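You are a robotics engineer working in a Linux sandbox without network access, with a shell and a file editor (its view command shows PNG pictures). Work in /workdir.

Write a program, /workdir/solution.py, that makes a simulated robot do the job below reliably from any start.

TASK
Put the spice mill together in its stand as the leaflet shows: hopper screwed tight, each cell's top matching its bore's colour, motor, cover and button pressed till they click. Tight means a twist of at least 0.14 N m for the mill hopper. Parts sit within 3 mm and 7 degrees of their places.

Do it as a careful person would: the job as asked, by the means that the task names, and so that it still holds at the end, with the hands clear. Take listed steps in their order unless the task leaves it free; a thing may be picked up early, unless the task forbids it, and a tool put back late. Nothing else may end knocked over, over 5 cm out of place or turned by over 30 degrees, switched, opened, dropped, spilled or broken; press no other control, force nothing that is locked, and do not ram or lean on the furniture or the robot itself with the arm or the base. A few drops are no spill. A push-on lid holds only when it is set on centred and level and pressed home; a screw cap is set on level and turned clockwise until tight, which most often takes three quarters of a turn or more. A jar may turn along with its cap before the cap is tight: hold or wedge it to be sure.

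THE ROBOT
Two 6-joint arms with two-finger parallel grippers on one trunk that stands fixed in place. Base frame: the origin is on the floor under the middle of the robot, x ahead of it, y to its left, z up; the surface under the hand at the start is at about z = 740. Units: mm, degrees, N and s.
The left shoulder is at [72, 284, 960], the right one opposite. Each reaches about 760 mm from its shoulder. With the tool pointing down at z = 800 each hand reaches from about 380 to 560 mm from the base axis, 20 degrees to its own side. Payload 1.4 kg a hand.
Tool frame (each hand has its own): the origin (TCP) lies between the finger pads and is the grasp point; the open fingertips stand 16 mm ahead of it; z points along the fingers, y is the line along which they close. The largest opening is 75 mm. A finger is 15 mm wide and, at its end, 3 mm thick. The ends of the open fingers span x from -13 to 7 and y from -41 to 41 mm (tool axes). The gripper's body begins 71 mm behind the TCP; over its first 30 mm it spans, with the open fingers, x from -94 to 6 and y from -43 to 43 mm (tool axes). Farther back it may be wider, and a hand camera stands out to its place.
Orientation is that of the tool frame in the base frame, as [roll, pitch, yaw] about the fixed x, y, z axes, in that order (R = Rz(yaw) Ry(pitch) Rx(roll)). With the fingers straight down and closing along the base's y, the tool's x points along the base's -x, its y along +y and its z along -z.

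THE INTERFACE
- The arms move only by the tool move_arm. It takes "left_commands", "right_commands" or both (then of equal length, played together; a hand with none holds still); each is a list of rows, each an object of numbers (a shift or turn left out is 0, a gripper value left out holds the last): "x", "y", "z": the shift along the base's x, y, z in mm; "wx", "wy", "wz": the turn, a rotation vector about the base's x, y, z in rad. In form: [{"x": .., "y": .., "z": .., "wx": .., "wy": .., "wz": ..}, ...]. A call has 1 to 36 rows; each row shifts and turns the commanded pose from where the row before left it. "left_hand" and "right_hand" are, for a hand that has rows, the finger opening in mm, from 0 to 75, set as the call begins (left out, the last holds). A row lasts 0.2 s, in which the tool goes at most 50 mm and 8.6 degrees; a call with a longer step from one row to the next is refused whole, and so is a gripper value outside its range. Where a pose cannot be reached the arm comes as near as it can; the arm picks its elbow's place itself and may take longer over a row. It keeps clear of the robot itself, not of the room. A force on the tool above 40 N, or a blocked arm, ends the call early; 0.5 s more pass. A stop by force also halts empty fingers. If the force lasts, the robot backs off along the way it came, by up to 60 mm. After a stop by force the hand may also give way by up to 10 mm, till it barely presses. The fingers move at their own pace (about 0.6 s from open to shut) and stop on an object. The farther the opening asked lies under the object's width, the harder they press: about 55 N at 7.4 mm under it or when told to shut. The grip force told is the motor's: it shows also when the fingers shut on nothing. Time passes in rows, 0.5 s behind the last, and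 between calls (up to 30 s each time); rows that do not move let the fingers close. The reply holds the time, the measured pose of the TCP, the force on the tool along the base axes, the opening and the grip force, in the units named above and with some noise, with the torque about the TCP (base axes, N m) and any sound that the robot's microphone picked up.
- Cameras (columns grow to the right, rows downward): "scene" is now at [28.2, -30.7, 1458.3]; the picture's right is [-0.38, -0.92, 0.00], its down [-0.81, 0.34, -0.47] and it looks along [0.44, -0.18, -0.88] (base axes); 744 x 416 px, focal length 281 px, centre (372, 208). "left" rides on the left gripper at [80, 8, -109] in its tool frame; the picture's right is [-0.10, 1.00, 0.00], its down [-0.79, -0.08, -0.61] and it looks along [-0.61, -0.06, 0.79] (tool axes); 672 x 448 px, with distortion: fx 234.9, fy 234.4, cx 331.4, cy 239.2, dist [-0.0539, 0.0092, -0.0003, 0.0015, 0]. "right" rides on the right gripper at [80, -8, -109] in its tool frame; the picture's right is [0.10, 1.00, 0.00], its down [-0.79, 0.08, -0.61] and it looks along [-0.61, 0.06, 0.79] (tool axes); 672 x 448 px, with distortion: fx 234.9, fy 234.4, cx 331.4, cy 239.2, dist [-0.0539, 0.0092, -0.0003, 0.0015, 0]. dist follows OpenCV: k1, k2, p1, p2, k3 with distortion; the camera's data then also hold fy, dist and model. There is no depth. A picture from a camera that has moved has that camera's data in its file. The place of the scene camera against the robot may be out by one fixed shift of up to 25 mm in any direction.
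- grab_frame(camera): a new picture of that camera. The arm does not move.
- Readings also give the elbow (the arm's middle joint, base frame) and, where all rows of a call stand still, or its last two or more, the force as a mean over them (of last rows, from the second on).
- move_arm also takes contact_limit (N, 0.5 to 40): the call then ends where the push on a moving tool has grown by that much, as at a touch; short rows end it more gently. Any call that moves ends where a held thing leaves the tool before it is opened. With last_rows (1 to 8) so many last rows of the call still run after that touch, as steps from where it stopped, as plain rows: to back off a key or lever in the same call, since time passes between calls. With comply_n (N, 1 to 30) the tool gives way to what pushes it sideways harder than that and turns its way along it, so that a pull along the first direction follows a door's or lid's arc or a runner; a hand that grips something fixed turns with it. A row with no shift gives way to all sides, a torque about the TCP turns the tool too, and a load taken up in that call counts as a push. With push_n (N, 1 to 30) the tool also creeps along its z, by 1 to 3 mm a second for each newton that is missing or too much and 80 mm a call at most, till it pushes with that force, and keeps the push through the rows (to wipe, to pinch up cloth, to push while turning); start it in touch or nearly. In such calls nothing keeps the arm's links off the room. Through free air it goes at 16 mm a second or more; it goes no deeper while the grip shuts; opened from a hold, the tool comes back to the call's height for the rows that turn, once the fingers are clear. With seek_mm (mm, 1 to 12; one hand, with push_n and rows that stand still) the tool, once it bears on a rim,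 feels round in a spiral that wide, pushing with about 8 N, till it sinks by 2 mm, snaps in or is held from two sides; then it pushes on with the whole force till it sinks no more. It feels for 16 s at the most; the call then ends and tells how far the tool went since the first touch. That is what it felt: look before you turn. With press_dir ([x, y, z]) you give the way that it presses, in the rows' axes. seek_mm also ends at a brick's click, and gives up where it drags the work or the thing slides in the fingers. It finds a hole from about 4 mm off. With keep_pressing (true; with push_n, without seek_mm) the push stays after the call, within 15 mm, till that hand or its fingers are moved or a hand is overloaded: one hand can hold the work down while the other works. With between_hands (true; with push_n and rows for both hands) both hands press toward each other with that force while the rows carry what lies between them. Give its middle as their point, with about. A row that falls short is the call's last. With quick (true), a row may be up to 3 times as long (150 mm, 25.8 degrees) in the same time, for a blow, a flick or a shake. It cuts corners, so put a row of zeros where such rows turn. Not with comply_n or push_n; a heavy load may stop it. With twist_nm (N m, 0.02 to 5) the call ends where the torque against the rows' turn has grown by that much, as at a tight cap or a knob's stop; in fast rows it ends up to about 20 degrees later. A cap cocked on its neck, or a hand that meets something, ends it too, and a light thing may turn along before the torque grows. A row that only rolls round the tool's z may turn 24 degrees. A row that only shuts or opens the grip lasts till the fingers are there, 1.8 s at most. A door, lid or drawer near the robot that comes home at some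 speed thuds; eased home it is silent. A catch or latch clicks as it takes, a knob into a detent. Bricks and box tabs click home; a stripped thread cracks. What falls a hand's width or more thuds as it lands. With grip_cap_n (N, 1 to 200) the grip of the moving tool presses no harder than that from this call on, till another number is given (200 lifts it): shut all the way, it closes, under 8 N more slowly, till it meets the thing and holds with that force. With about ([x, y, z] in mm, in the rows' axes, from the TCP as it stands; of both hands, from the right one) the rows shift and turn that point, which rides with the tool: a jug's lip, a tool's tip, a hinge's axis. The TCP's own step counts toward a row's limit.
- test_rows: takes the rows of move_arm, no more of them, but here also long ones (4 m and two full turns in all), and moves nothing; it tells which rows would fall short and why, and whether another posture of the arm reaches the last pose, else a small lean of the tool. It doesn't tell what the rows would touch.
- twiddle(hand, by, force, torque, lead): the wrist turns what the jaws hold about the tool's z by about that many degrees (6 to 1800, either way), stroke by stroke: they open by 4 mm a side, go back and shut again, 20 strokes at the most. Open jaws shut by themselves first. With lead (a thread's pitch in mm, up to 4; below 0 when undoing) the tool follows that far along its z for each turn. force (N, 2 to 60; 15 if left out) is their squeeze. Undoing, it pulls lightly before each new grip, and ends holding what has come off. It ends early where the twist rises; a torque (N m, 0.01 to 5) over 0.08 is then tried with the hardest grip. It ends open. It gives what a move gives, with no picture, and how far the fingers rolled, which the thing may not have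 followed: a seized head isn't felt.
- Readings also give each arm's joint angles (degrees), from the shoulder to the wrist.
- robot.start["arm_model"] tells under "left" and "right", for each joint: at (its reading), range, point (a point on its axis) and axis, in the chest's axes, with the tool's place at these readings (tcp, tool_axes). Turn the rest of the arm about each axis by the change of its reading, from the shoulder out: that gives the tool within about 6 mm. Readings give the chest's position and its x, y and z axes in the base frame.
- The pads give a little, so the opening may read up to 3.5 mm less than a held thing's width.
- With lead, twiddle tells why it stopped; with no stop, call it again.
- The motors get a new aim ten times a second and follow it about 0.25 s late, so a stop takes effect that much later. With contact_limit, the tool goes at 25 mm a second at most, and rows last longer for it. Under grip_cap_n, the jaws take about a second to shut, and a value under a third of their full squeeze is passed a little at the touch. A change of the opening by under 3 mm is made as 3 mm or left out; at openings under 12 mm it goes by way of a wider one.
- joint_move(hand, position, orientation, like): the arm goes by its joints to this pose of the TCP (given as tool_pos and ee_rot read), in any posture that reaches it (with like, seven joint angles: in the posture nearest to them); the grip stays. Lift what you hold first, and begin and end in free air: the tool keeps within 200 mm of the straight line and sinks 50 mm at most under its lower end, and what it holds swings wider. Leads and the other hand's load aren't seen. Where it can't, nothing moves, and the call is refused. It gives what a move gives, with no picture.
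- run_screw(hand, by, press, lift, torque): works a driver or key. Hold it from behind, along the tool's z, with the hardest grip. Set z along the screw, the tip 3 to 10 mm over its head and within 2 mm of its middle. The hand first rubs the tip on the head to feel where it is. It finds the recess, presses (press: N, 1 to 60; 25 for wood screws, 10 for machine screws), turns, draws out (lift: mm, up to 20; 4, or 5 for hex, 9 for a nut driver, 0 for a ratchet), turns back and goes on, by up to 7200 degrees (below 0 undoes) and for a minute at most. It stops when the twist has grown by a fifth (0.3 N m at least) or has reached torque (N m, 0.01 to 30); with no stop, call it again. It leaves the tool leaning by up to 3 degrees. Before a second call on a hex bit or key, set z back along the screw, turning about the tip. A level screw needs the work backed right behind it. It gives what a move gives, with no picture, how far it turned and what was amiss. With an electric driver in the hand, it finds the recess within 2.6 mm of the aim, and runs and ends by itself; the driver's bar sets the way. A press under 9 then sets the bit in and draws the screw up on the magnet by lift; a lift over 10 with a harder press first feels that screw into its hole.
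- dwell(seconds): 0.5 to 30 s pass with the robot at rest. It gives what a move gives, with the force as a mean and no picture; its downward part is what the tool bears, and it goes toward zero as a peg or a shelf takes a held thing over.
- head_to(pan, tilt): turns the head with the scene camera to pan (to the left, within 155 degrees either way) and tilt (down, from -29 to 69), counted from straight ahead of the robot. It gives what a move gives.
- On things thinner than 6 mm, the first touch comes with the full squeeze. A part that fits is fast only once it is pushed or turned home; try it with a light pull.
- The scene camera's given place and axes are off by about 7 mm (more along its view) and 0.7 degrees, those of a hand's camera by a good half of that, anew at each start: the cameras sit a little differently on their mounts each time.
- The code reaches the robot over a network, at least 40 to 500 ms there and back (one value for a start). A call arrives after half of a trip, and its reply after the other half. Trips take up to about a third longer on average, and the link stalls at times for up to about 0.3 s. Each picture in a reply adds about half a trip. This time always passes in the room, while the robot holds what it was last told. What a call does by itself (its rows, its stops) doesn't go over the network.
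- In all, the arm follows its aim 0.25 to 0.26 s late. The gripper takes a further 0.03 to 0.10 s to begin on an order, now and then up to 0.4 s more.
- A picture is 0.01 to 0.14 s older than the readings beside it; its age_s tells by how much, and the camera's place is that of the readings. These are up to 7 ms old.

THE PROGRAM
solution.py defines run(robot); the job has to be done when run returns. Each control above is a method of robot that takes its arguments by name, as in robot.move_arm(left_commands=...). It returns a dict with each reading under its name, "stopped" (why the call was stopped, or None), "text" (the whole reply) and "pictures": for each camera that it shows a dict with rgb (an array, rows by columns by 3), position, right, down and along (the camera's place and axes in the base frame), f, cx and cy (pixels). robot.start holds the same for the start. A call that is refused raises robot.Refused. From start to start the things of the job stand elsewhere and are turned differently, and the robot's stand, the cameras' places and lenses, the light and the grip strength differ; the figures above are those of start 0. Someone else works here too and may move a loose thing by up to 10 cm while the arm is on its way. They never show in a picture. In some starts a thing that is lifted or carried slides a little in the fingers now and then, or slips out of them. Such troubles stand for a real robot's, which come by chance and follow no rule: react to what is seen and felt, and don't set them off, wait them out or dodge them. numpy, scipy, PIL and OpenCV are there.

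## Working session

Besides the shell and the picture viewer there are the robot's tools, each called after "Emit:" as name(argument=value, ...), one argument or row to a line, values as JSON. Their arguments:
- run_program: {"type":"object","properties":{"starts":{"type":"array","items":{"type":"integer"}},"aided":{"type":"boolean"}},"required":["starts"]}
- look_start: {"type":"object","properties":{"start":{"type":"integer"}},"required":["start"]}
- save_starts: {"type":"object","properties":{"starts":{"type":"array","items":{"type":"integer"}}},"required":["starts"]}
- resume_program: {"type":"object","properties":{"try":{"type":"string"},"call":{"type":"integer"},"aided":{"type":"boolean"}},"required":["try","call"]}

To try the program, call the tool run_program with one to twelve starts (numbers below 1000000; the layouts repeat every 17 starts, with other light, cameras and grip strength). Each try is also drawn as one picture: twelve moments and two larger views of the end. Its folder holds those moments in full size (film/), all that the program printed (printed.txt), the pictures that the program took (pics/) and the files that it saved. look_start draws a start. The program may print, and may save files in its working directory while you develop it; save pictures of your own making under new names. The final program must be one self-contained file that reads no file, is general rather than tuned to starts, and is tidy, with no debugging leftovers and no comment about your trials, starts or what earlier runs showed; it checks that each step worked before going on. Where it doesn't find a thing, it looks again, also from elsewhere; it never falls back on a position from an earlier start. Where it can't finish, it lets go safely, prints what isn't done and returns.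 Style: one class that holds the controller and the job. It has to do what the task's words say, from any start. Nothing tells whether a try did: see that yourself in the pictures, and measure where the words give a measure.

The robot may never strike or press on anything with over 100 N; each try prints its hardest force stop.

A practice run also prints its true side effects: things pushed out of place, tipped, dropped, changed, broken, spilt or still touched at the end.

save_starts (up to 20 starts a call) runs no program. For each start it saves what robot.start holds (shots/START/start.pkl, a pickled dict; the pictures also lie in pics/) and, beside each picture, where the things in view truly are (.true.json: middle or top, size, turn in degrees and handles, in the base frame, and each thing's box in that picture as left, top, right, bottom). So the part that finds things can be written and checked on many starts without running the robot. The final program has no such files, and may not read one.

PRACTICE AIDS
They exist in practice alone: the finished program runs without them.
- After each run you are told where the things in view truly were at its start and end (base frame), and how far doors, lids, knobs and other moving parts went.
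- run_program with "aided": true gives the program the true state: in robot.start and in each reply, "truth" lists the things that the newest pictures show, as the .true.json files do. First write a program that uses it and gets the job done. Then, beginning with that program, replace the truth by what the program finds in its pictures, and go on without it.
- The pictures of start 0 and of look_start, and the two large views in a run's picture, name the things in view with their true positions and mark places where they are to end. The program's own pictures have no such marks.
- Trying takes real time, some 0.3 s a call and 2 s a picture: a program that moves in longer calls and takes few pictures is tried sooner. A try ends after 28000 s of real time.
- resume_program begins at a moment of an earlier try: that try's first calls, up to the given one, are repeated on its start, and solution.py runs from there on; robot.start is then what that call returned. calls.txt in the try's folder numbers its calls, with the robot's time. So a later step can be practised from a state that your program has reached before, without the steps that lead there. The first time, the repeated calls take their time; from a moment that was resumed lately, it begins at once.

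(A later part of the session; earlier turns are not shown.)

View /workdir/tmp/a.png

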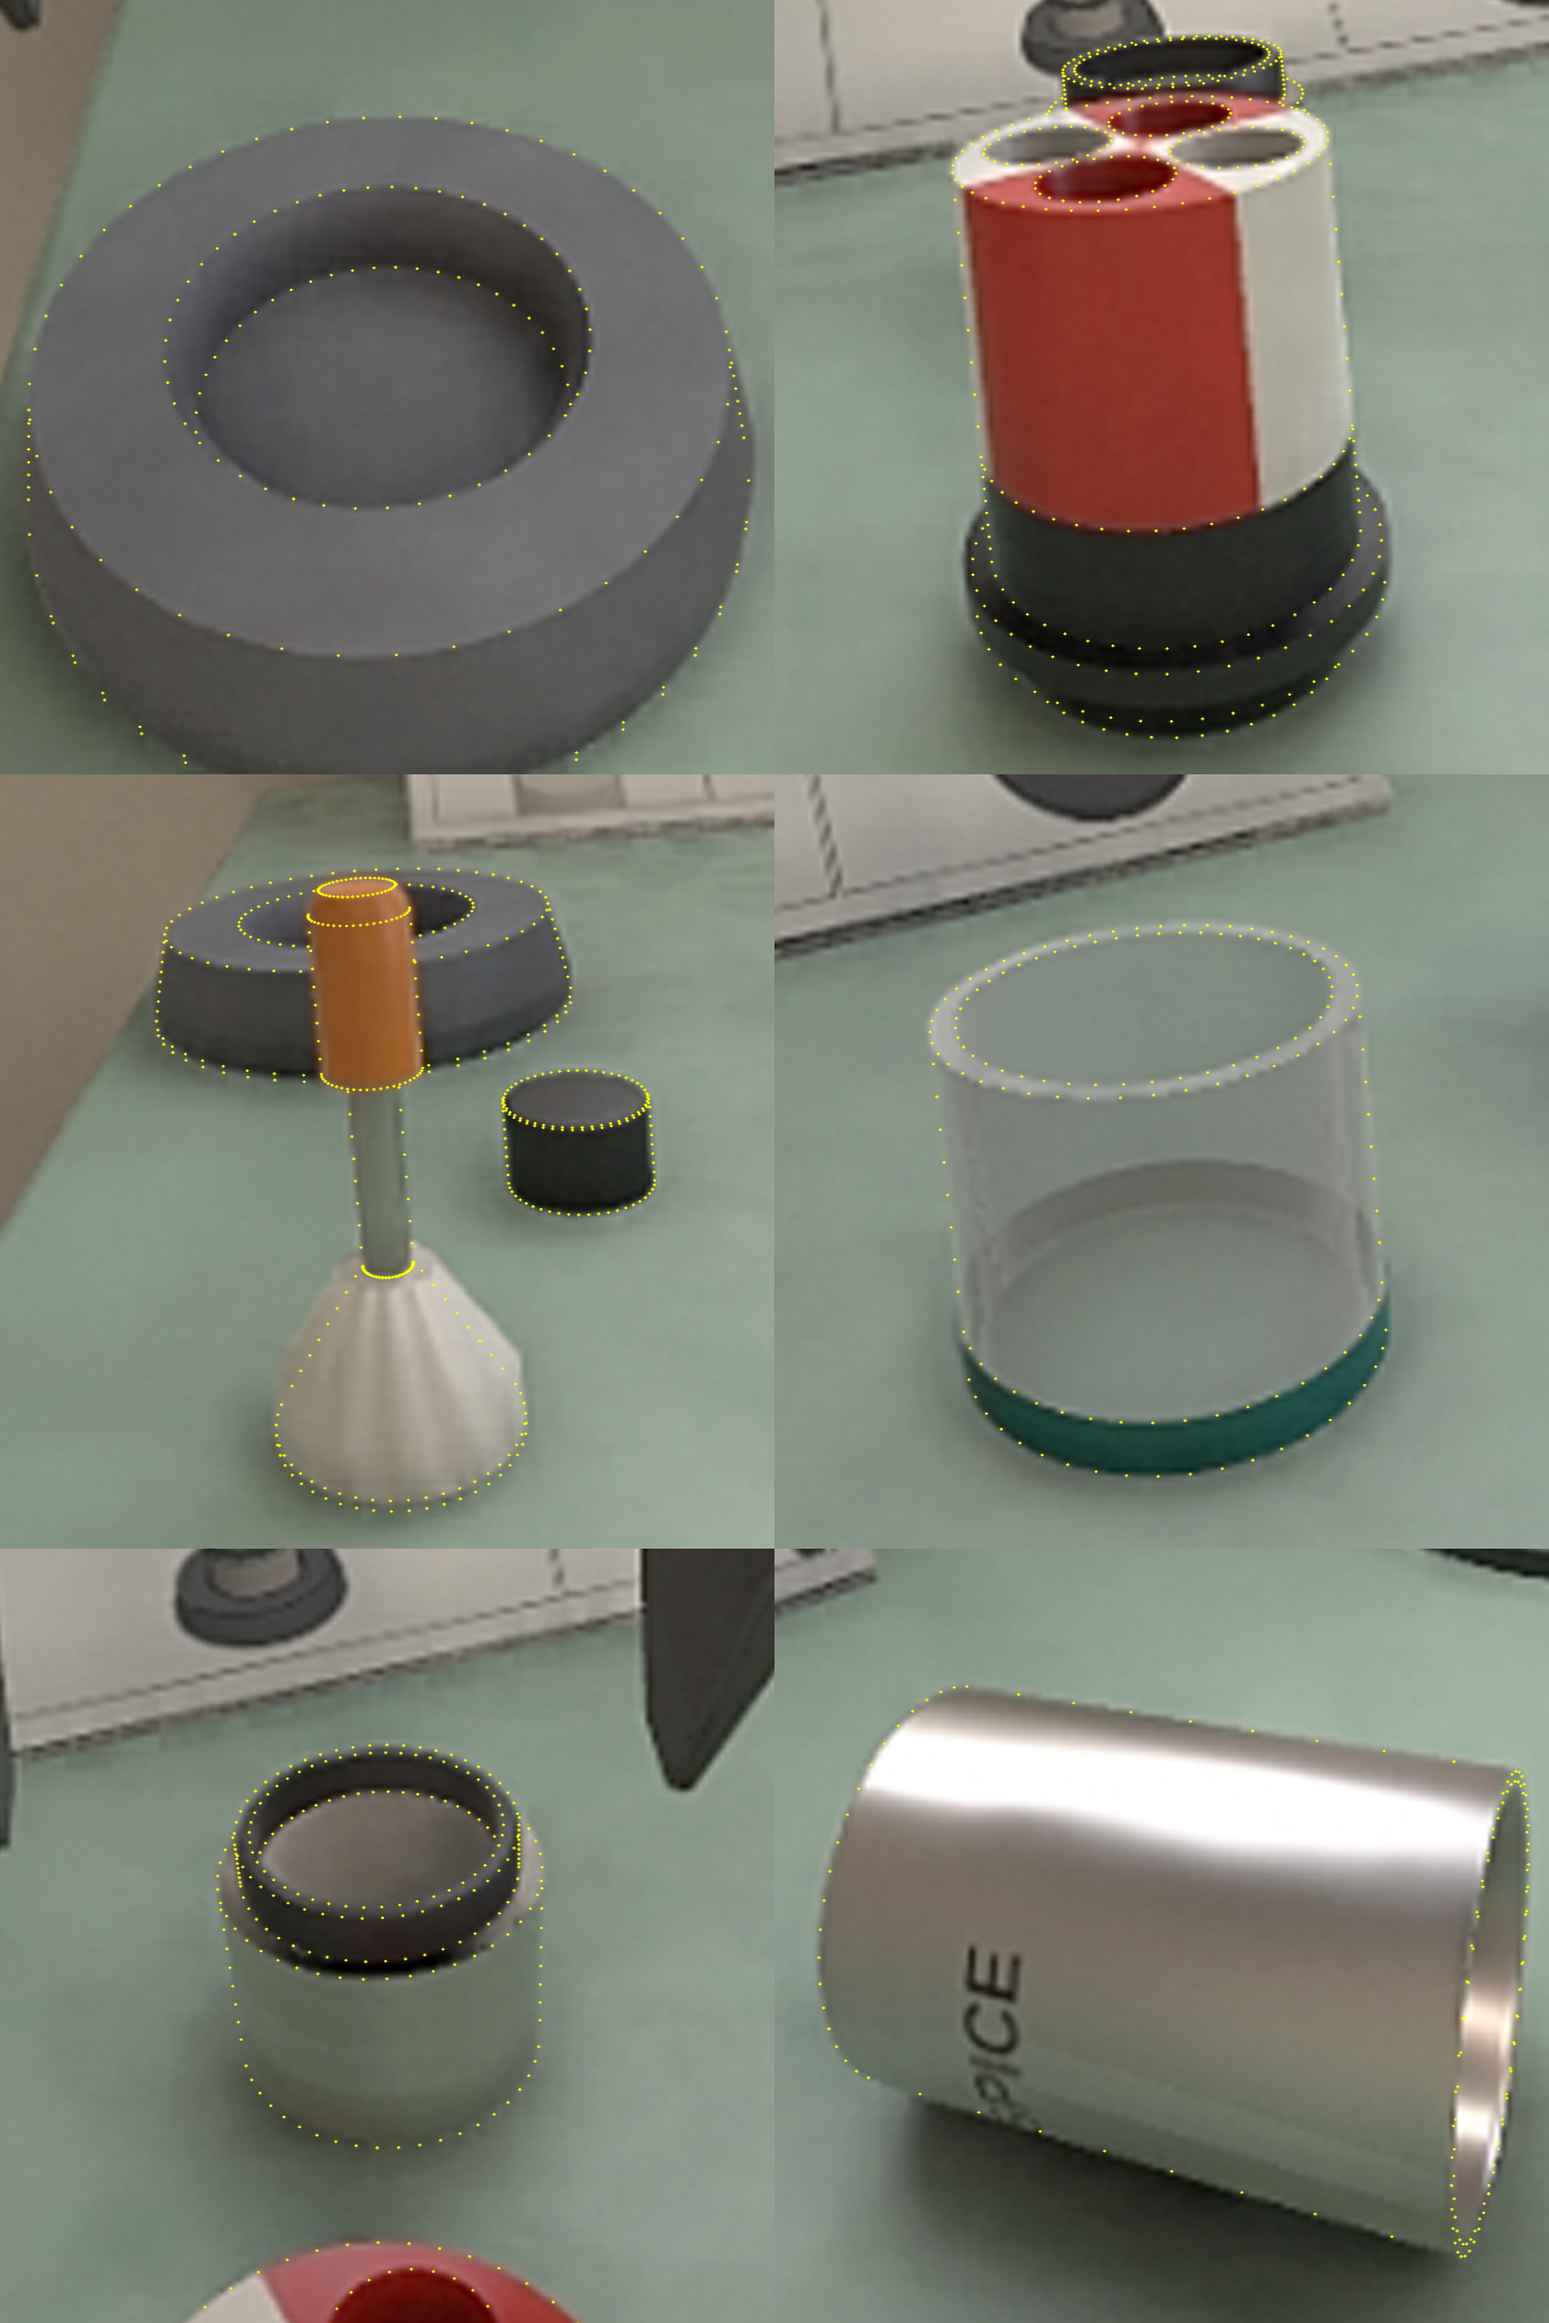

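```bash
cd /workdir && ls && cat kin.py base.py exp.py mk.sh
```

```text
base.py
cal.py
calf.py
cals.py
exp.py
kin.py
mk.sh
mont.py
pics
runs
shots
solution.py
start0
tmp
import numpy as np
from scipy.spatial.transform import Rotation as R
def rot(e): return R.from_euler('xyz',e,degrees=True).as_matrix()
def Rz(a):
    c,s=np.cos(np.radians(a)),np.sin(np.radians(a)); return np.array([[c,-s,0],[s,c,0],[0,0,1.]])
def Ry(a):
    c,s=np.cos(np.radians(a)),np.sin(np.radians(a)); return np.array([[c,0,s],[0,1,0],[-s,0,c]])
def Rx(a):
    c,s=np.cos(np.radians(a)),np.sin(np.radians(a)); return np.array([[1.,0,0],[0,c,-s],[0,s,c]])
def down(yaw,pitch=0,roll=0):
    return Rz(yaw)@Ry(-pitch)@np.diag([-1.,1,-1])@Rz(roll)
LO=np.array([-148,-88,2,-88,2,-118.]);HI=np.array([173,118,175,88,178,118.])
MIR=np.diag([1.,-1,1])
T0=np.array([[1.,0,0],[0,0,1],[0,-1,0]])
def fk_right(q):
    pts=[]
    M=Rz(q[0]); p=np.array([60,-300,960.])+M@[20,0,0]; pts.append(p)
    M=M@Ry(q[1]); p=p+M@[0,0,264]; pts.append(p)
    M=M@Ry(q[2]); p=p+M@[-60,0,245]; pts.append(p)
    M=M@Ry(q[3]); p=p+M@[0,0,74]; pts.append(p)
    M=M@Rx(q[4]); p=p+M@[0,35.35,0]; pts.append(p)
    M=M@Ry(q[5]); p=p+M@[44,130.95,0]
    return p,M@T0,pts
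def fk(h,q):
    if h=='right': return fk_right(q)
    p,M,pts=fk_right(q)
    return MIR@p,MIR@M@MIR,[MIR@a for a in pts]
def ik(h,p,M):
    if h=='left': p=MIR@p; M=MIR@M@MIR
    W=M@T0.T
    c=p-W@[44,166.3,0]-np.array([60,-300,960.])
    q0=np.degrees(np.arctan2(c[1],c[0]))
    B=Rz(-q0)@W   # Ry(a)Rx(q4)Ry(q5)
    q4=np.degrees(np.arccos(np.clip(B[1,1],-1,1)))
    a=np.degrees(np.arctan2(B[0,1],B[2,1]))
    q5=np.degrees(np.arctan2(B[1,0],-B[1,2]))
    r=np.hypot(c[0],c[1])-20-74*np.sin(np.radians(a)); z=c[2]-74*np.cos(np.radians(a))
    L=np.hypot(60,245); d=np.hypot(r,z)
    cs=(d*d-264**2-L*L)/(2*264*L)
    if abs(cs)>1: return None
    e=np.arccos(cs)
    q1=np.degrees(np.arctan2(r,z)-np.arctan2(L*np.sin(e),264+L*np.cos(e)))
    q2=np.degrees(e+np.arctan2(60,245))
    q3=(a-q1-q2+180)%360-180
    return np.array([q0,q1,q2,q3,q4,q5])
def margin(h,p,M):
    q=ik(h,np.array(p,float),M)
    if q is None: return -99
    lo=LO.copy(); lo[2]=13.8
    return min((q-lo).min(),(HI-q).min())
if __name__=='__main__':
    import pickle
    np.set_printoptions(precision=1,suppress=True,linewidth=200)
    for s in (0,2,5):
        st=pickle.load(open(f'shots/{s}/start.pkl','rb'))
        for h in('left','right'):
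            q=np.delete(st[h+'_joint angles'],2)
            p,M,_=fk(h,q); print(p,st[h+'_tool_pos'],ik(h,np.array(st[h+'_tool_pos']),rot(st[h+'_ee_rot'])),q)
    for pitch in (-45,-30,0,20,45,70,90):
        print('pitch',pitch)
        for z in (755,800,850,900,950,1000):
            rs=[r for r in range(100,900,5) if margin('right',[60+r,-300,z],down(0,pitch))>3]
            rs2=[r for r in range(100,900,5) if margin('right',[60+r,-300,z],down(0,pitch,90))>3]
            print('  ',z,(rs[0],rs[-1]) if rs else None,(rs2[0],rs2[-1]) if rs2 else None)
import pickle, cv2, time
np.set_printoptions(precision=1,suppress=True,linewidth=200)
class C:
    def __init__(s,robot):
        s.r=robot; s.o=robot.start; s.n=0
        s.cmd={h:(np.array(s.o[h+'_tool_pos']),rot(s.o[h+'_ee_rot'])) for h in('left','right')}
        s.truth={}
        s.note(s.o)
    def note(s,o):
        k=0
        for t in o.get('truth') or []:
            n=t['name']
            if n=='battery cell': n+=str(k); k+=1
            s.truth[n]=t
    def pose(s,h): return np.array(s.o[h+'_tool_pos']),rot(s.o[h+'_ee_rot'])
    def go(s,h,p,M=None,step=30,still=0,hand=None,**k):
        p0,M0=s.cmd[h]; p=np.array(p,float)
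        if M is None: M=M0
        w=R.from_matrix(M@M0.T).as_rotvec(); d=p-p0
        n=min(36-still,int(max(np.linalg.norm(d)/step,np.linalg.norm(w)/0.12))+1)
        rows=[dict(zip(('x','y','z','wx','wy','wz'),map(float,np.r_[d,w]/n)))]*n+[{'x':0.}]*still
        if hand is not None: k[h+'_hand']=hand
        s.o=s.r.move_arm(**{h+'_commands':rows},**k)
        s.cmd[h]=(p,M)
        s.show(h,'cmd %s %s'%(p,R.from_matrix(M).as_euler('xyz',degrees=True)))
        return s.o
    def show(s,h,tag=''):
        o=s.o
        print(o['time_s'],h,tag,'->',o[h+'_tool_pos'],o[h+'_ee_rot'],'F',o[h+'_ft_force'],'T',o[h+'_torque'],'gap',o[h+'_finger_gap'],o[h+'_grip_force'],o['stopped'],{k:v for k,v in o.items() if 'sound' in k or 'heard' in k})
    def pic(s,h,name):
        o=s.r.grab_frame(camera=h); s.note(o)
        p=dict(o['pictures'][h]); p['obs']={k:v for k,v in s.o.items() if k not in('pictures','text')}; p['truth']=o.get('truth'); p['cam']=h
        pickle.dump(p,open('%03d_%s.pkl'%(s.n,name),'wb')); s.n+=1
        return p
def bearing(h,p): return np.degrees(np.arctan2(p[1]-(300 if h=='left' else -300),p[0]-60))
def run(robot):
    c=C(robot); h='left'
    c.go('right',[250,-300,950],down(0))
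    c.pic('scene','scene')
    p=np.array(c.truth['mill stand']['centre'])
    c.go(h,[280,150,830],down(0,0),still=3)
    for g in (75,55,35,15,0):
        q=c.cmd[h][0]
        c.o=robot.move_arm(left_commands=[{'x':0.}]*5,right_commands=[{'x':0.}]*5,left_hand=g,right_hand=g)
        c.pic('left','gap%d'%g); c.pic('right','gap%d'%g)
    M=down(0,0)
    w=p+[0,36,0]
    c.go(h,[w[0],w[1],810],M,still=3,hand=40); c.pic(h,'above')
    c.go(h,[w[0],w[1],766],M,step=8,still=3); c.pic(h,'at')
    c.go(h,[w[0],w[1],766],M,still=6,hand=0); c.pic(h,'shut')
    c.o=robot.dwell(seconds=1); c.show(h)
    c.go(h,[w[0],w[1],810],M,step=8,still=3); c.pic(h,'lifted')
    c.o=robot.dwell(seconds=1); c.show(h)
    c.go(h,[w[0]-30,w[1]-100,810],M,step=15,still=3); c.pic('scene','moved')
    c.go(h,[w[0]-30,w[1]-100,762],M,step=8,still=3); c.pic(h,'down')
    c.go(h,[w[0]-30,w[1]-100,762],M,still=4,hand=40)
    c.go(h,[w[0]-30,w[1]-100,860],M,still=1); c.pic(h,'end')
#!/bin/bash
(sed '/^if __name__/,$d' kin.py; cat base.py; cat ${1:-exp.py}) > solution.py
```

```bash
cd /workdir && cat cal.py calf.py cals.py mont.py
```

```text
# offline shape calibration helpers
import numpy as np,cv2,pickle,glob
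from scipy.spatial.transform import Rotation as R
from kin import *
from mont import mont,load
np.set_printoptions(precision=2,suppress=True,linewidth=200)
FX,FY,CX,CY=234.9,234.4,331.4,239.2
DIST=np.array([-0.0539,0.0092,-0.0003,0.0015,0])
def pix(X,s=1):
    x=X[...,0]/X[...,2];y=X[...,1]/X[...,2]
    k1,k2,p1,p2,k3=DIST; r=x*x+y*y; g=1+k1*r+k2*r*r
    return np.stack([CX+s*FX*(x*g+2*p1*x*y+p2*(r+2*x*x)),CY+s*FY*(y*g+p1*(r+2*y*y)+2*p2*x*y)],-1)
def ray(uv):
    K=np.array([[FX,0,CX],[0,FY,CY],[0,0,1]])
    n=cv2.undistortPoints(np.array(uv,float).reshape(-1,1,2),K,DIST)[:,0]
    return np.c_[n,np.ones(len(n))]
def prep(rgb): return cv2.GaussianBlur(rgb.astype(np.float32),(0,0),0.7)
def edges(img,uv,n,L,sig):
    s=np.arange(-L-1,L+1.01,.5)
    P=(uv[:,None]+n[:,None]*s[None,:,None]).astype(np.float32)
    v=cv2.remap(img,P[...,0],P[...,1],cv2.INTER_CUBIC,borderMode=cv2.BORDER_REPLICATE)
    g=np.linalg.norm(v[:,2:]-v[:,:-2],axis=2); s=s[1:-1]
    pk=(g[:,1:-1]>=g[:,:-2])&(g[:,1:-1]>g[:,2:])
    sc=pk*np.minimum(g[:,1:-1],25)*np.exp(-.5*(s[1:-1]/sig)**2)
    k=sc.argmax(1)+1; i=np.arange(len(uv))
    a,b,c=g[i,k-1],g[i,k],g[i,k+1]
    d=s[k]+.25*(a-c)/np.minimum(a-2*b+c,-1e-6)
    return d,b*(sc.max(1)>0)
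def rv(w): return R.from_rotvec(np.radians(w)).as_matrix()
MOUNT={'left':(np.array([80.2,7.9,-109.1]),rot([-37.75,0,95.6])),'right':(np.array([80.2,-7.8,-108.5]),rot([-37.75,0,84.4]))}
from cal import *
from scipy.optimize import least_squares
from scipy.sparse import lil_matrix
ims=[]
for s in range(17):
    st=load(f'shots/{s}/start.pkl')
    for h in('left','right'): ims.append((prep(st['pictures'][h]['rgb']),h,(s,h),st[h+'_finger_gap'],st['pictures'][h]['rgb']))
for f in sorted(glob.glob('runs/006_start6/*gap*.pkl')):
    p=load(f); h=p['cam']
    if p['obs'][h+'_finger_gap']>10: ims.append((prep(p['rgb']),h,(6,h),p['obs'][h+'_finger_gap'],p['rgb']))
keys=sorted({i[2] for i in ims})
t,M=MOUNT['left']
def bp(uv,x):
    d=ray(np.array(uv)/4+[130-.375,170-.375])@M.T
    return t+d*((x-t[0])/d[:,0])[:,None]
O=bp([(1055,142),(1135,237),(1350,405),(1390,450)],np.array([1,3,7,8.]))-[0,37.5,0]
V=np.vstack([[[-45,0,-30],[-8,0,22],[1.5,0,23]],O]); print(V)
SEG=[(0,1,.15,.97,14),(1,2,.25,.8,3),(2,3,.5,.5,1),(3,4,.12,.9,8),(4,5,.07,.93,14)]
def samples(V,gap):
    P=[];T=[]
    for sg in(-1,1):
        W=(V+[0,gap/2,0])*[1,sg,1]
        for a,b,f0,f1,n in SEG:
            f=np.linspace(f0,f1,n)[:,None]; P.append(W[a]+f*(W[b]-W[a])); T.append(np.tile((W[b]-W[a])/np.linalg.norm(W[b]-W[a]),(n,1)))
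    return np.vstack(P),np.vstack(T)
def pr(X,h,c):
    t,M=MOUNT[h]; return pix((X-t-c[:3])@(rv(c[3:])@M))
def geo(V,gap,h,c):
    P,T=samples(V,gap); u=pr(P,h,c); d=pr(P+.1*T,h,c)-u; d/=np.linalg.norm(d,axis=1)[:,None]
    return u,np.c_[-d[:,1],d[:,0]]
cam={}
def coarse(V,img,h,gap):
    gx=cv2.Sobel(cv2.GaussianBlur(img,(0,0),1.),cv2.CV_32F,1,0)/8; gy=cv2.Sobel(cv2.GaussianBlur(img,(0,0),1.),cv2.CV_32F,0,1)/8
    P,T=samples(V,gap); u,n=geo(V,gap,h,np.zeros(6)); t,M=MOUNT[h]
    G=np.stack(np.meshgrid(np.arange(-12,12.1,.7),np.arange(-12,12.1,.7),np.arange(-20,20.1,1.5)),-1).reshape(-1,3)
    U=np.rint(pix(((P-t)@M)[None]-G[:,None])).astype(int); U[...,1]=U[...,1].clip(0,447)
    g=np.linalg.norm(gx[U[...,1],U[...,0]]*n[None,:,0,None]+gy[U[...,1],U[...,0]]*n[None,:,1,None],axis=2)
    sc=(g/(g+8)).mean(1); return np.r_[M@G[sc.argmax()],0,0,0]
def allcoarse():
  for img,h,k,gap,_ in ims[:34]: cam[k]=coarse(V,img,h,gap)
allcoarse()
for it,(L,sig) in enumerate([(5,3),(4,2),(3,1.5),(3,1.5),(2,1),(2,1)]):
    if it==3: allcoarse()
    obs=[]
    for img,h,k,gap,_ in ims:
        u,n=geo(V,gap,h,cam[k]); d,g=edges(img,u,n,L,sig); obs.append((u+n*d[:,None],n,np.minimum(g/20,1)))
    V0=V.copy()
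    def res(x):
        Vv=x[:V.size].reshape(-1,3); C=x[V.size:].reshape(-1,6)
        r=[(((pr(samples(Vv,gap)[0],h,C[keys.index(k)])-q)*n).sum(1)*w/.3) for (img,h,k,gap,_),(q,n,w) in zip(ims,obs)]
        r=np.concatenate(r); r=np.sign(r)*np.sqrt(2*np.log1p(r*r/2))
        return np.r_[r,(C/[3,3,3,.3,.3,.3]).ravel(),(Vv-V0).ravel()/3,(Vv[2,1])/.02]
    x=np.r_[V.ravel(),np.concatenate([cam[k] for k in keys])]
    o=least_squares(res,x,max_nfev=5); x=o.x; V=x[:V.size].reshape(-1,3)
    for i,k in enumerate(keys): cam[k]=x[V.size:].reshape(-1,6)[i]
    print(it,o.cost); print(V)
for k in keys: print(k,cam[k],cam[k][:3]@MOUNT[k[1]][1])
pickle.dump((V,cam),open('tmp/fing.pkl','wb'))
out=[]
for img,h,k,gap,rgb in ims:
    im=cv2.resize(rgb[190:330,170:500,::-1],None,fx=1.5,fy=1.5); u,n=geo(V,gap,h,cam[k])
    for a in u: cv2.circle(im,tuple((((a-[170,190]+.5)*1.5-.5)*16).astype(int).tolist()),12,(0,255,255),-1,cv2.LINE_AA,4)
    out.append(im)
mont(out,4,'tmp/a.png')
from cal import *
import sys
from scipy.optimize import least_squares
P0=dict(s_ri=26.5,s_rf=26.5,s_zf=6,s_rt=44,s_zb=4,s_R=50,
 f_R=25.5,f_zs=34,f_rn=21.5,f_ri=19,f_zk=36,f_rb=15.5,f_zb=6,
 h_R=25,h_ri=22.5,h_zt=5,
 m_rs=21.5,m_z0=6,m_z1=9,m_z2=10.,m_R=24.5,m_r=21.5,m_zc=20,m_rb=7.75,m_d=12,
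 c_R=25.5,c_L=72,c_ri=23.5,c_rp=4,
 b_R=12,b_rt=11.3,b_z=13.3,
 k_R=15,k_zb=3,k_rt=5,k_zt=22,k_rs=3,k_zo=44,k_ro=5.5,k_zc=64.5,k_rc=4.3,
 e_R=7,e_zr=35,e_zt=48.5,e_rn=2.7,e_p=34)
def prof(n,P):
    g=lambda k:P[k]
    if n=='mill stand': return [(0,0),(g('s_R'),0),(g('s_R'),g('s_zb')),(g('s_rt'),22),(g('s_ri'),22),(g('s_rf'),g('s_zf')),(0,g('s_zf'))]
    if n=='mill foot': return [(0,0),(g('f_R'),0),(g('f_R'),g('f_zs')),(g('f_rn'),g('f_zs')),(g('f_rn'),44),(g('f_ri'),44),(g('f_ri'),g('f_zk')),(g('f_rb'),g('f_zb')),(0,g('f_zb'))]
    if n=='mill hopper': return [(g('h_R'),0),(g('h_R'),g('h_zt')),(g('h_R'),40),(g('h_ri'),40)]
    if n=='motor unit': return [(0,0),(g('m_rs'),0),(g('m_rs'),g('m_z0')),(g('m_R'),g('m_z0')),(g('m_R'),g('m_z1')),(g('m_r'),g('m_z2')),(g('m_r'),g('m_zc')),(g('m_r'),58),(0,58)]
    if n=='mill cover': return [(0,g('c_L')-2),(g('c_ri'),g('c_L')-2),(g('c_ri'),0),(g('c_R'),0),(g('c_R'),g('c_L')),(g('c_rp'),g('c_L')),(g('c_rp'),82),(0,82)]
    if n=='mill button': return [(0,0),(g('b_R'),0),(g('b_R'),g('b_z')),(g('b_rt'),14),(0,14)]
    if n=='grinding cone': return [(0,0),(g('k_R'),0),(g('k_R'),g('k_zb')),(g('k_rt'),g('k_zt')),(g('k_rs'),g('k_zt')),(g('k_rs'),g('k_zo')),(g('k_ro'),g('k_zo')),(g('k_ro'),g('k_zc')),(g('k_rc'),66),(0,66)]
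    if n=='battery cell': return [(0,0),(g('e_R'),0),(g('e_R'),g('e_zr')),(g('e_R'),g('e_zt')),(g('e_rn'),g('e_zt')),(g('e_rn'),50),(0,50)]
def frame(t,d):
    c=np.array(t['centre'])+[d[0],d[1],0]; h=t['size'][2]
    if t['tilt']:
        c[2]={'mill cover':765.5,'battery cell':755+d[3]}[t['name']]
        a=np.radians(t['yaw']+(90 if t['name']=='battery cell' else 180)+d[2]); z=np.array([np.cos(a),np.sin(a),0]); M=np.c_[np.cross([0,0,1],z),[0,0,1],z]
        return c-z*h/2,M
    return np.r_[c[:2],740],Rz(t['yaw']+d[2])
def feats(n,P,eye,N=48):
    pr=np.array(prof(n,P)); a=np.arange(N)*2*np.pi/N; X=[];T=[]
    cs=np.c_[np.cos(a),np.sin(a),0*a]; tg=np.c_[-np.sin(a),np.cos(a),0*a]
    for r,z in pr:
        if r>0: X.append(cs*r+[0,0,z]); T.append(tg)
    if n=='motor unit':
        for k in range(4):
            X.append(cs[::2]*P['m_rb']+Rz(90*k+OFF)@[P['m_d'],0,58]); T.append(tg[::2])
    b=np.arctan2(eye[1],eye[0]); D=np.hypot(eye[0],eye[1]); f=np.linspace(.1,.9,8)[:,None]
    for (r0,z0),(r1,z1) in zip(pr,pr[1:]):
        if z1-z0>=2.01 or (n,r0)==('x',0):
            pass
    for i in SIL[n]:
        (r0,z0),(r1,z1)=pr[i],pr[i+1]
        c=np.clip((r0+(r1-r0)/(z1-z0)*(eye[2]-z0))/D,-1,1)
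        for sg in(-1,1):
            an=b+sg*np.arccos(c); u=np.array([np.cos(an),np.sin(an),0]); A=u*r0+[0,0,z0]; B=u*r1+[0,0,z1]
            X.append(A+f*(B-A)); T.append(np.tile((B-A)/np.linalg.norm(B-A),(8,1)))
    return np.vstack(X),np.vstack(T)
OFF=45
SIL={'mill stand':[2],'mill foot':[1,3],'mill hopper':[1],'motor unit':[5,6],'mill cover':[3,5],'mill button':[1],'grinding cone':[2,4,6],'battery cell':[1,2]}
def hidden(pr,X,eye):
    d=eye-X; d/=np.linalg.norm(d,axis=1)[:,None]; hid=np.zeros(len(X),bool)
    with np.errstate(all='ignore'):
      for (r0,z0),(r1,z1) in zip(pr,pr[1:]):
        if abs(z1-z0)<1e-3:
            t=(z0-X[:,2])/d[:,2]; r=np.hypot(*(X[:,:2]+t[:,None]*d[:,:2]).T); hid|=(t>.5)&(r>min(r0,r1))&(r<max(r0,r1))
        else:
            k=(r1-r0)/(z1-z0); rr=r0+k*(X[:,2]-z0); kd=k*d[:,2]
            a=(d[:,:2]**2).sum(1)-kd**2; b=(X[:,:2]*d[:,:2]).sum(1)-rr*kd; c=(X[:,:2]**2).sum(1)-rr**2; s=np.sqrt(b*b-a*c)
            for t in((-b+s)/a,(-b-s)/a):
                z=X[:,2]+t*d[:,2]; hid|=(t>.5)&(z>=min(z0,z1))&(z<=max(z0,z1))
    return hid
def gripmask(u,h,c,gap):
    t,M=MOUNT[h]; m=np.zeros((448,672),np.uint8)
    for sg in(-1,1):
        W=(np.array([[-47,1.8,-32],[-6,0,15.5],[6.8,0,16],[6.5,2.9,16.2],[6.6,7.5,-10.6],[7,24,-50],[8,26,-62],[-75,3,-62]])+[0,gap/2,0])*[1,sg,1]
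        cv2.fillConvexPoly(m,cv2.convexHull(pix((W-t-c[:3])@(rv(c[3:])@M)).astype(np.int32)),1)
    m[295:,130:550]=1; m=cv2.dilate(m,np.ones((7,7))); m[:4]=m[-4:]=1; m[:,:4]=m[:,-4:]=1
    U=np.clip(np.nan_to_num(u),0,[671,447]).astype(int); return m[U[:,1],U[:,0]]>0
class Im:
    def __init__(s,f,start):
        p=load(f); s.f=f; s.p=p; s.img=prep(p['rgb']); s.h=p['cam']; s.c=FING[1][(start,s.h)] if (start,s.h) in FING[1] else np.zeros(6)
        t,M=MOUNT[s.h]; Rc=np.c_[p['right'],p['down'],p['along']]
        s.M0=Rc@M.T; s.M0=R.from_matrix(s.M0).as_matrix()
        o=p['obs']; tt=rot(o[s.h+'_ee_rot']).T@(p['position']-np.array(o[s.h+'_tool_pos']))
        s.t0=p['position']-s.M0@t; s.gap=o[s.h+'_finger_gap']; s.e=np.zeros(6)
    def cam(s,e):
        t,M=MOUNT[s.h]; Mt=rv(e[3:])@s.M0
        return s.t0+e[:3]+Mt@(t+s.c[:3]),Mt@rv(s.c[3:])@M
FING=pickle.load(open('tmp/fing.pkl','rb'))
def world(things,D,P,eye):
    X=[];T=[]
    for t,d in zip(things,D):
        o,M=frame(t,d); x,tg=feats(t['name'],P,M.T@(eye-o)); X.append(o+x@M.T); T.append(tg@M.T)
    return np.vstack(X),np.vstack(T)
def visible(im,things,D,P,X,T):
    eye,M=im.cam(im.e); Xc=(X-eye)@M
    ok=(Xc[:,2]>30)&(np.hypot(Xc[:,0],Xc[:,1])<1.7*Xc[:,2]); u=pix(Xc); d=pix((X+.05*T-eye)@M)-u; d/=np.linalg.norm(d,axis=1)[:,None]
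    for t,dd in zip(things,D):
        o,Mo=frame(t,dd); pr=prof(t['name'],P)
        hid=hidden(pr,(X-o)@Mo,Mo.T@(eye-o))
        ok&=~hid
    ok&=~gripmask(u,im.h,im.c,im.gap)
    return ok,u,np.c_[-d[:,1],d[:,0]]
def coarse(im,things,D,P,rng=8):
    eye,M=im.cam(im.e); X,T=world(things,D,P,eye); ok,u,n=visible(im,things,D,P,X,T); u=u[ok]; n=n[ok]
    b=cv2.GaussianBlur(im.img,(0,0),1.2); gx=cv2.Sobel(b,cv2.CV_32F,1,0)/8; gy=cv2.Sobel(b,cv2.CV_32F,0,1)/8
    G=np.stack(np.meshgrid(np.arange(-rng,rng+.1),np.arange(-rng,rng+.1)),-1).reshape(-1,2)
    U=np.clip(np.rint(u[None]+G[:,None]).astype(int),0,[671,447])
    g=np.linalg.norm(gx[U[...,1],U[...,0]]*n[None,:,0,None]+gy[U[...,1],U[...,0]]*n[None,:,1,None],axis=2)
    sh=G[(g/(g+5)).mean(1).argmax()]
    f=lambda e:np.r_[(pix((X[ok]-im.cam(e)[0])@im.cam(e)[1])-u-sh).ravel()/np.sqrt(len(u))*3,(e-im.e)/[3,3,3,1,1,1]]
    im.e=least_squares(f,im.e).x
def associate(im,things,D,P,L,sig):
    eye,M=im.cam(im.e); X,T=world(things,D,P,eye); ok,u,n=visible(im,things,D,P,X,T)
    d,g=edges(im.img,u[ok],n[ok],L,sig); im.ok=ok; im.q=u[ok]+n[ok]*d[:,None]; im.n=n[ok]; im.w=np.clip((g-2)/15,0,1); im.X=X[ok]; im.u=u[ok]
def rob(r): return np.sign(r)*np.sqrt(2*np.log1p(r*r/2))
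def resid(im,e,X,s):
    eye,M=im.cam(e); return rob(((pix((X-eye)@M)-im.q)*im.n).sum(1)/s)*im.w
def fitcam(im,things,D,P,sched=((6,4),(5,3),(4,2),(3,1.5),(2,1))):
    for L,sig in sched:
        associate(im,things,D,P,L,sig)
        im.e=least_squares(lambda e:np.r_[resid(im,e,im.X,sig/2),e/[8,8,8,4,4,4]],im.e).x
def draw(im,things,D,P,k=3):
    associate(im,things,D,P,2,1); a=cv2.resize(np.clip(255*(im.p['rgb'][:,:,::-1]/255.)**.75,0,255).astype(np.uint8),None,fx=k,fy=k,interpolation=cv2.INTER_CUBIC)
    for u in im.u: cv2.circle(a,tuple((((u+.5)*k-.5)*16).astype(int).tolist()),16,(0,255,255),-1,cv2.LINE_AA,4)
    return a[::-1,::-1]
def things_of(fs):
    T={}
    for f in fs:
        for t in load(f)['truth']:
            if t['name'] in SIL: T[(t['name'],tuple(t['centre']))]=t
    return list(T.values())
import sys,pickle,glob,cv2,numpy as np
def load(f): return pickle.load(open(f,'rb'))
def mont(ims,cols,out):
    h=max(i.shape[0] for i in ims);w=max(i.shape[1] for i in ims)
    ims=[np.pad(i,((0,h-i.shape[0]),(0,w-i.shape[1]),(0,0))) for i in ims]
    while len(ims)%cols: ims.append(np.zeros_like(ims[0]))
    cv2.imwrite(out,np.vstack([np.hstack(ims[i:i+cols]) for i in range(0,len(ims),cols)]))
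def proj(p,X):
    X=np.asarray(X,float)-p['position']; x=X@p['right']/(X@p['along']); y=X@p['down']/(X@p['along'])
    if 'dist' in p:
        k1,k2,p1,p2,k3=p['dist']; r=x*x+y*y; g=1+k1*r+k2*r*r
        x,y=x*g+2*p1*x*y+p2*(r+2*x*x),y*g+p1*(r+2*y*y)+2*p2*x*y
    return np.stack([p['cx']+p['f']*x,p['cy']+p.get('fy',p['f'])*y],-1)
def overlay(p):
    im=p['rgb'][:,:,::-1].copy()
    for t in p['truth']:
        for z in t['foot_top_z']:
            a=np.linspace(0,2*np.pi,60); r=t['size'][0]/2
            if t['tilt'] or t['size'][0]!=t['size'][1]: continue
            X=np.c_[t['centre'][0]+r*np.cos(a),t['centre'][1]+r*np.sin(a),z+0*a]
            if ((X-p['position'])@p['along']).min()<20: continue
            cv2.polylines(im,[(proj(p,X)*16).astype(np.int32)],True,(0,255,255),1,cv2.LINE_AA,4)
    return im[::-1,::-1]
```

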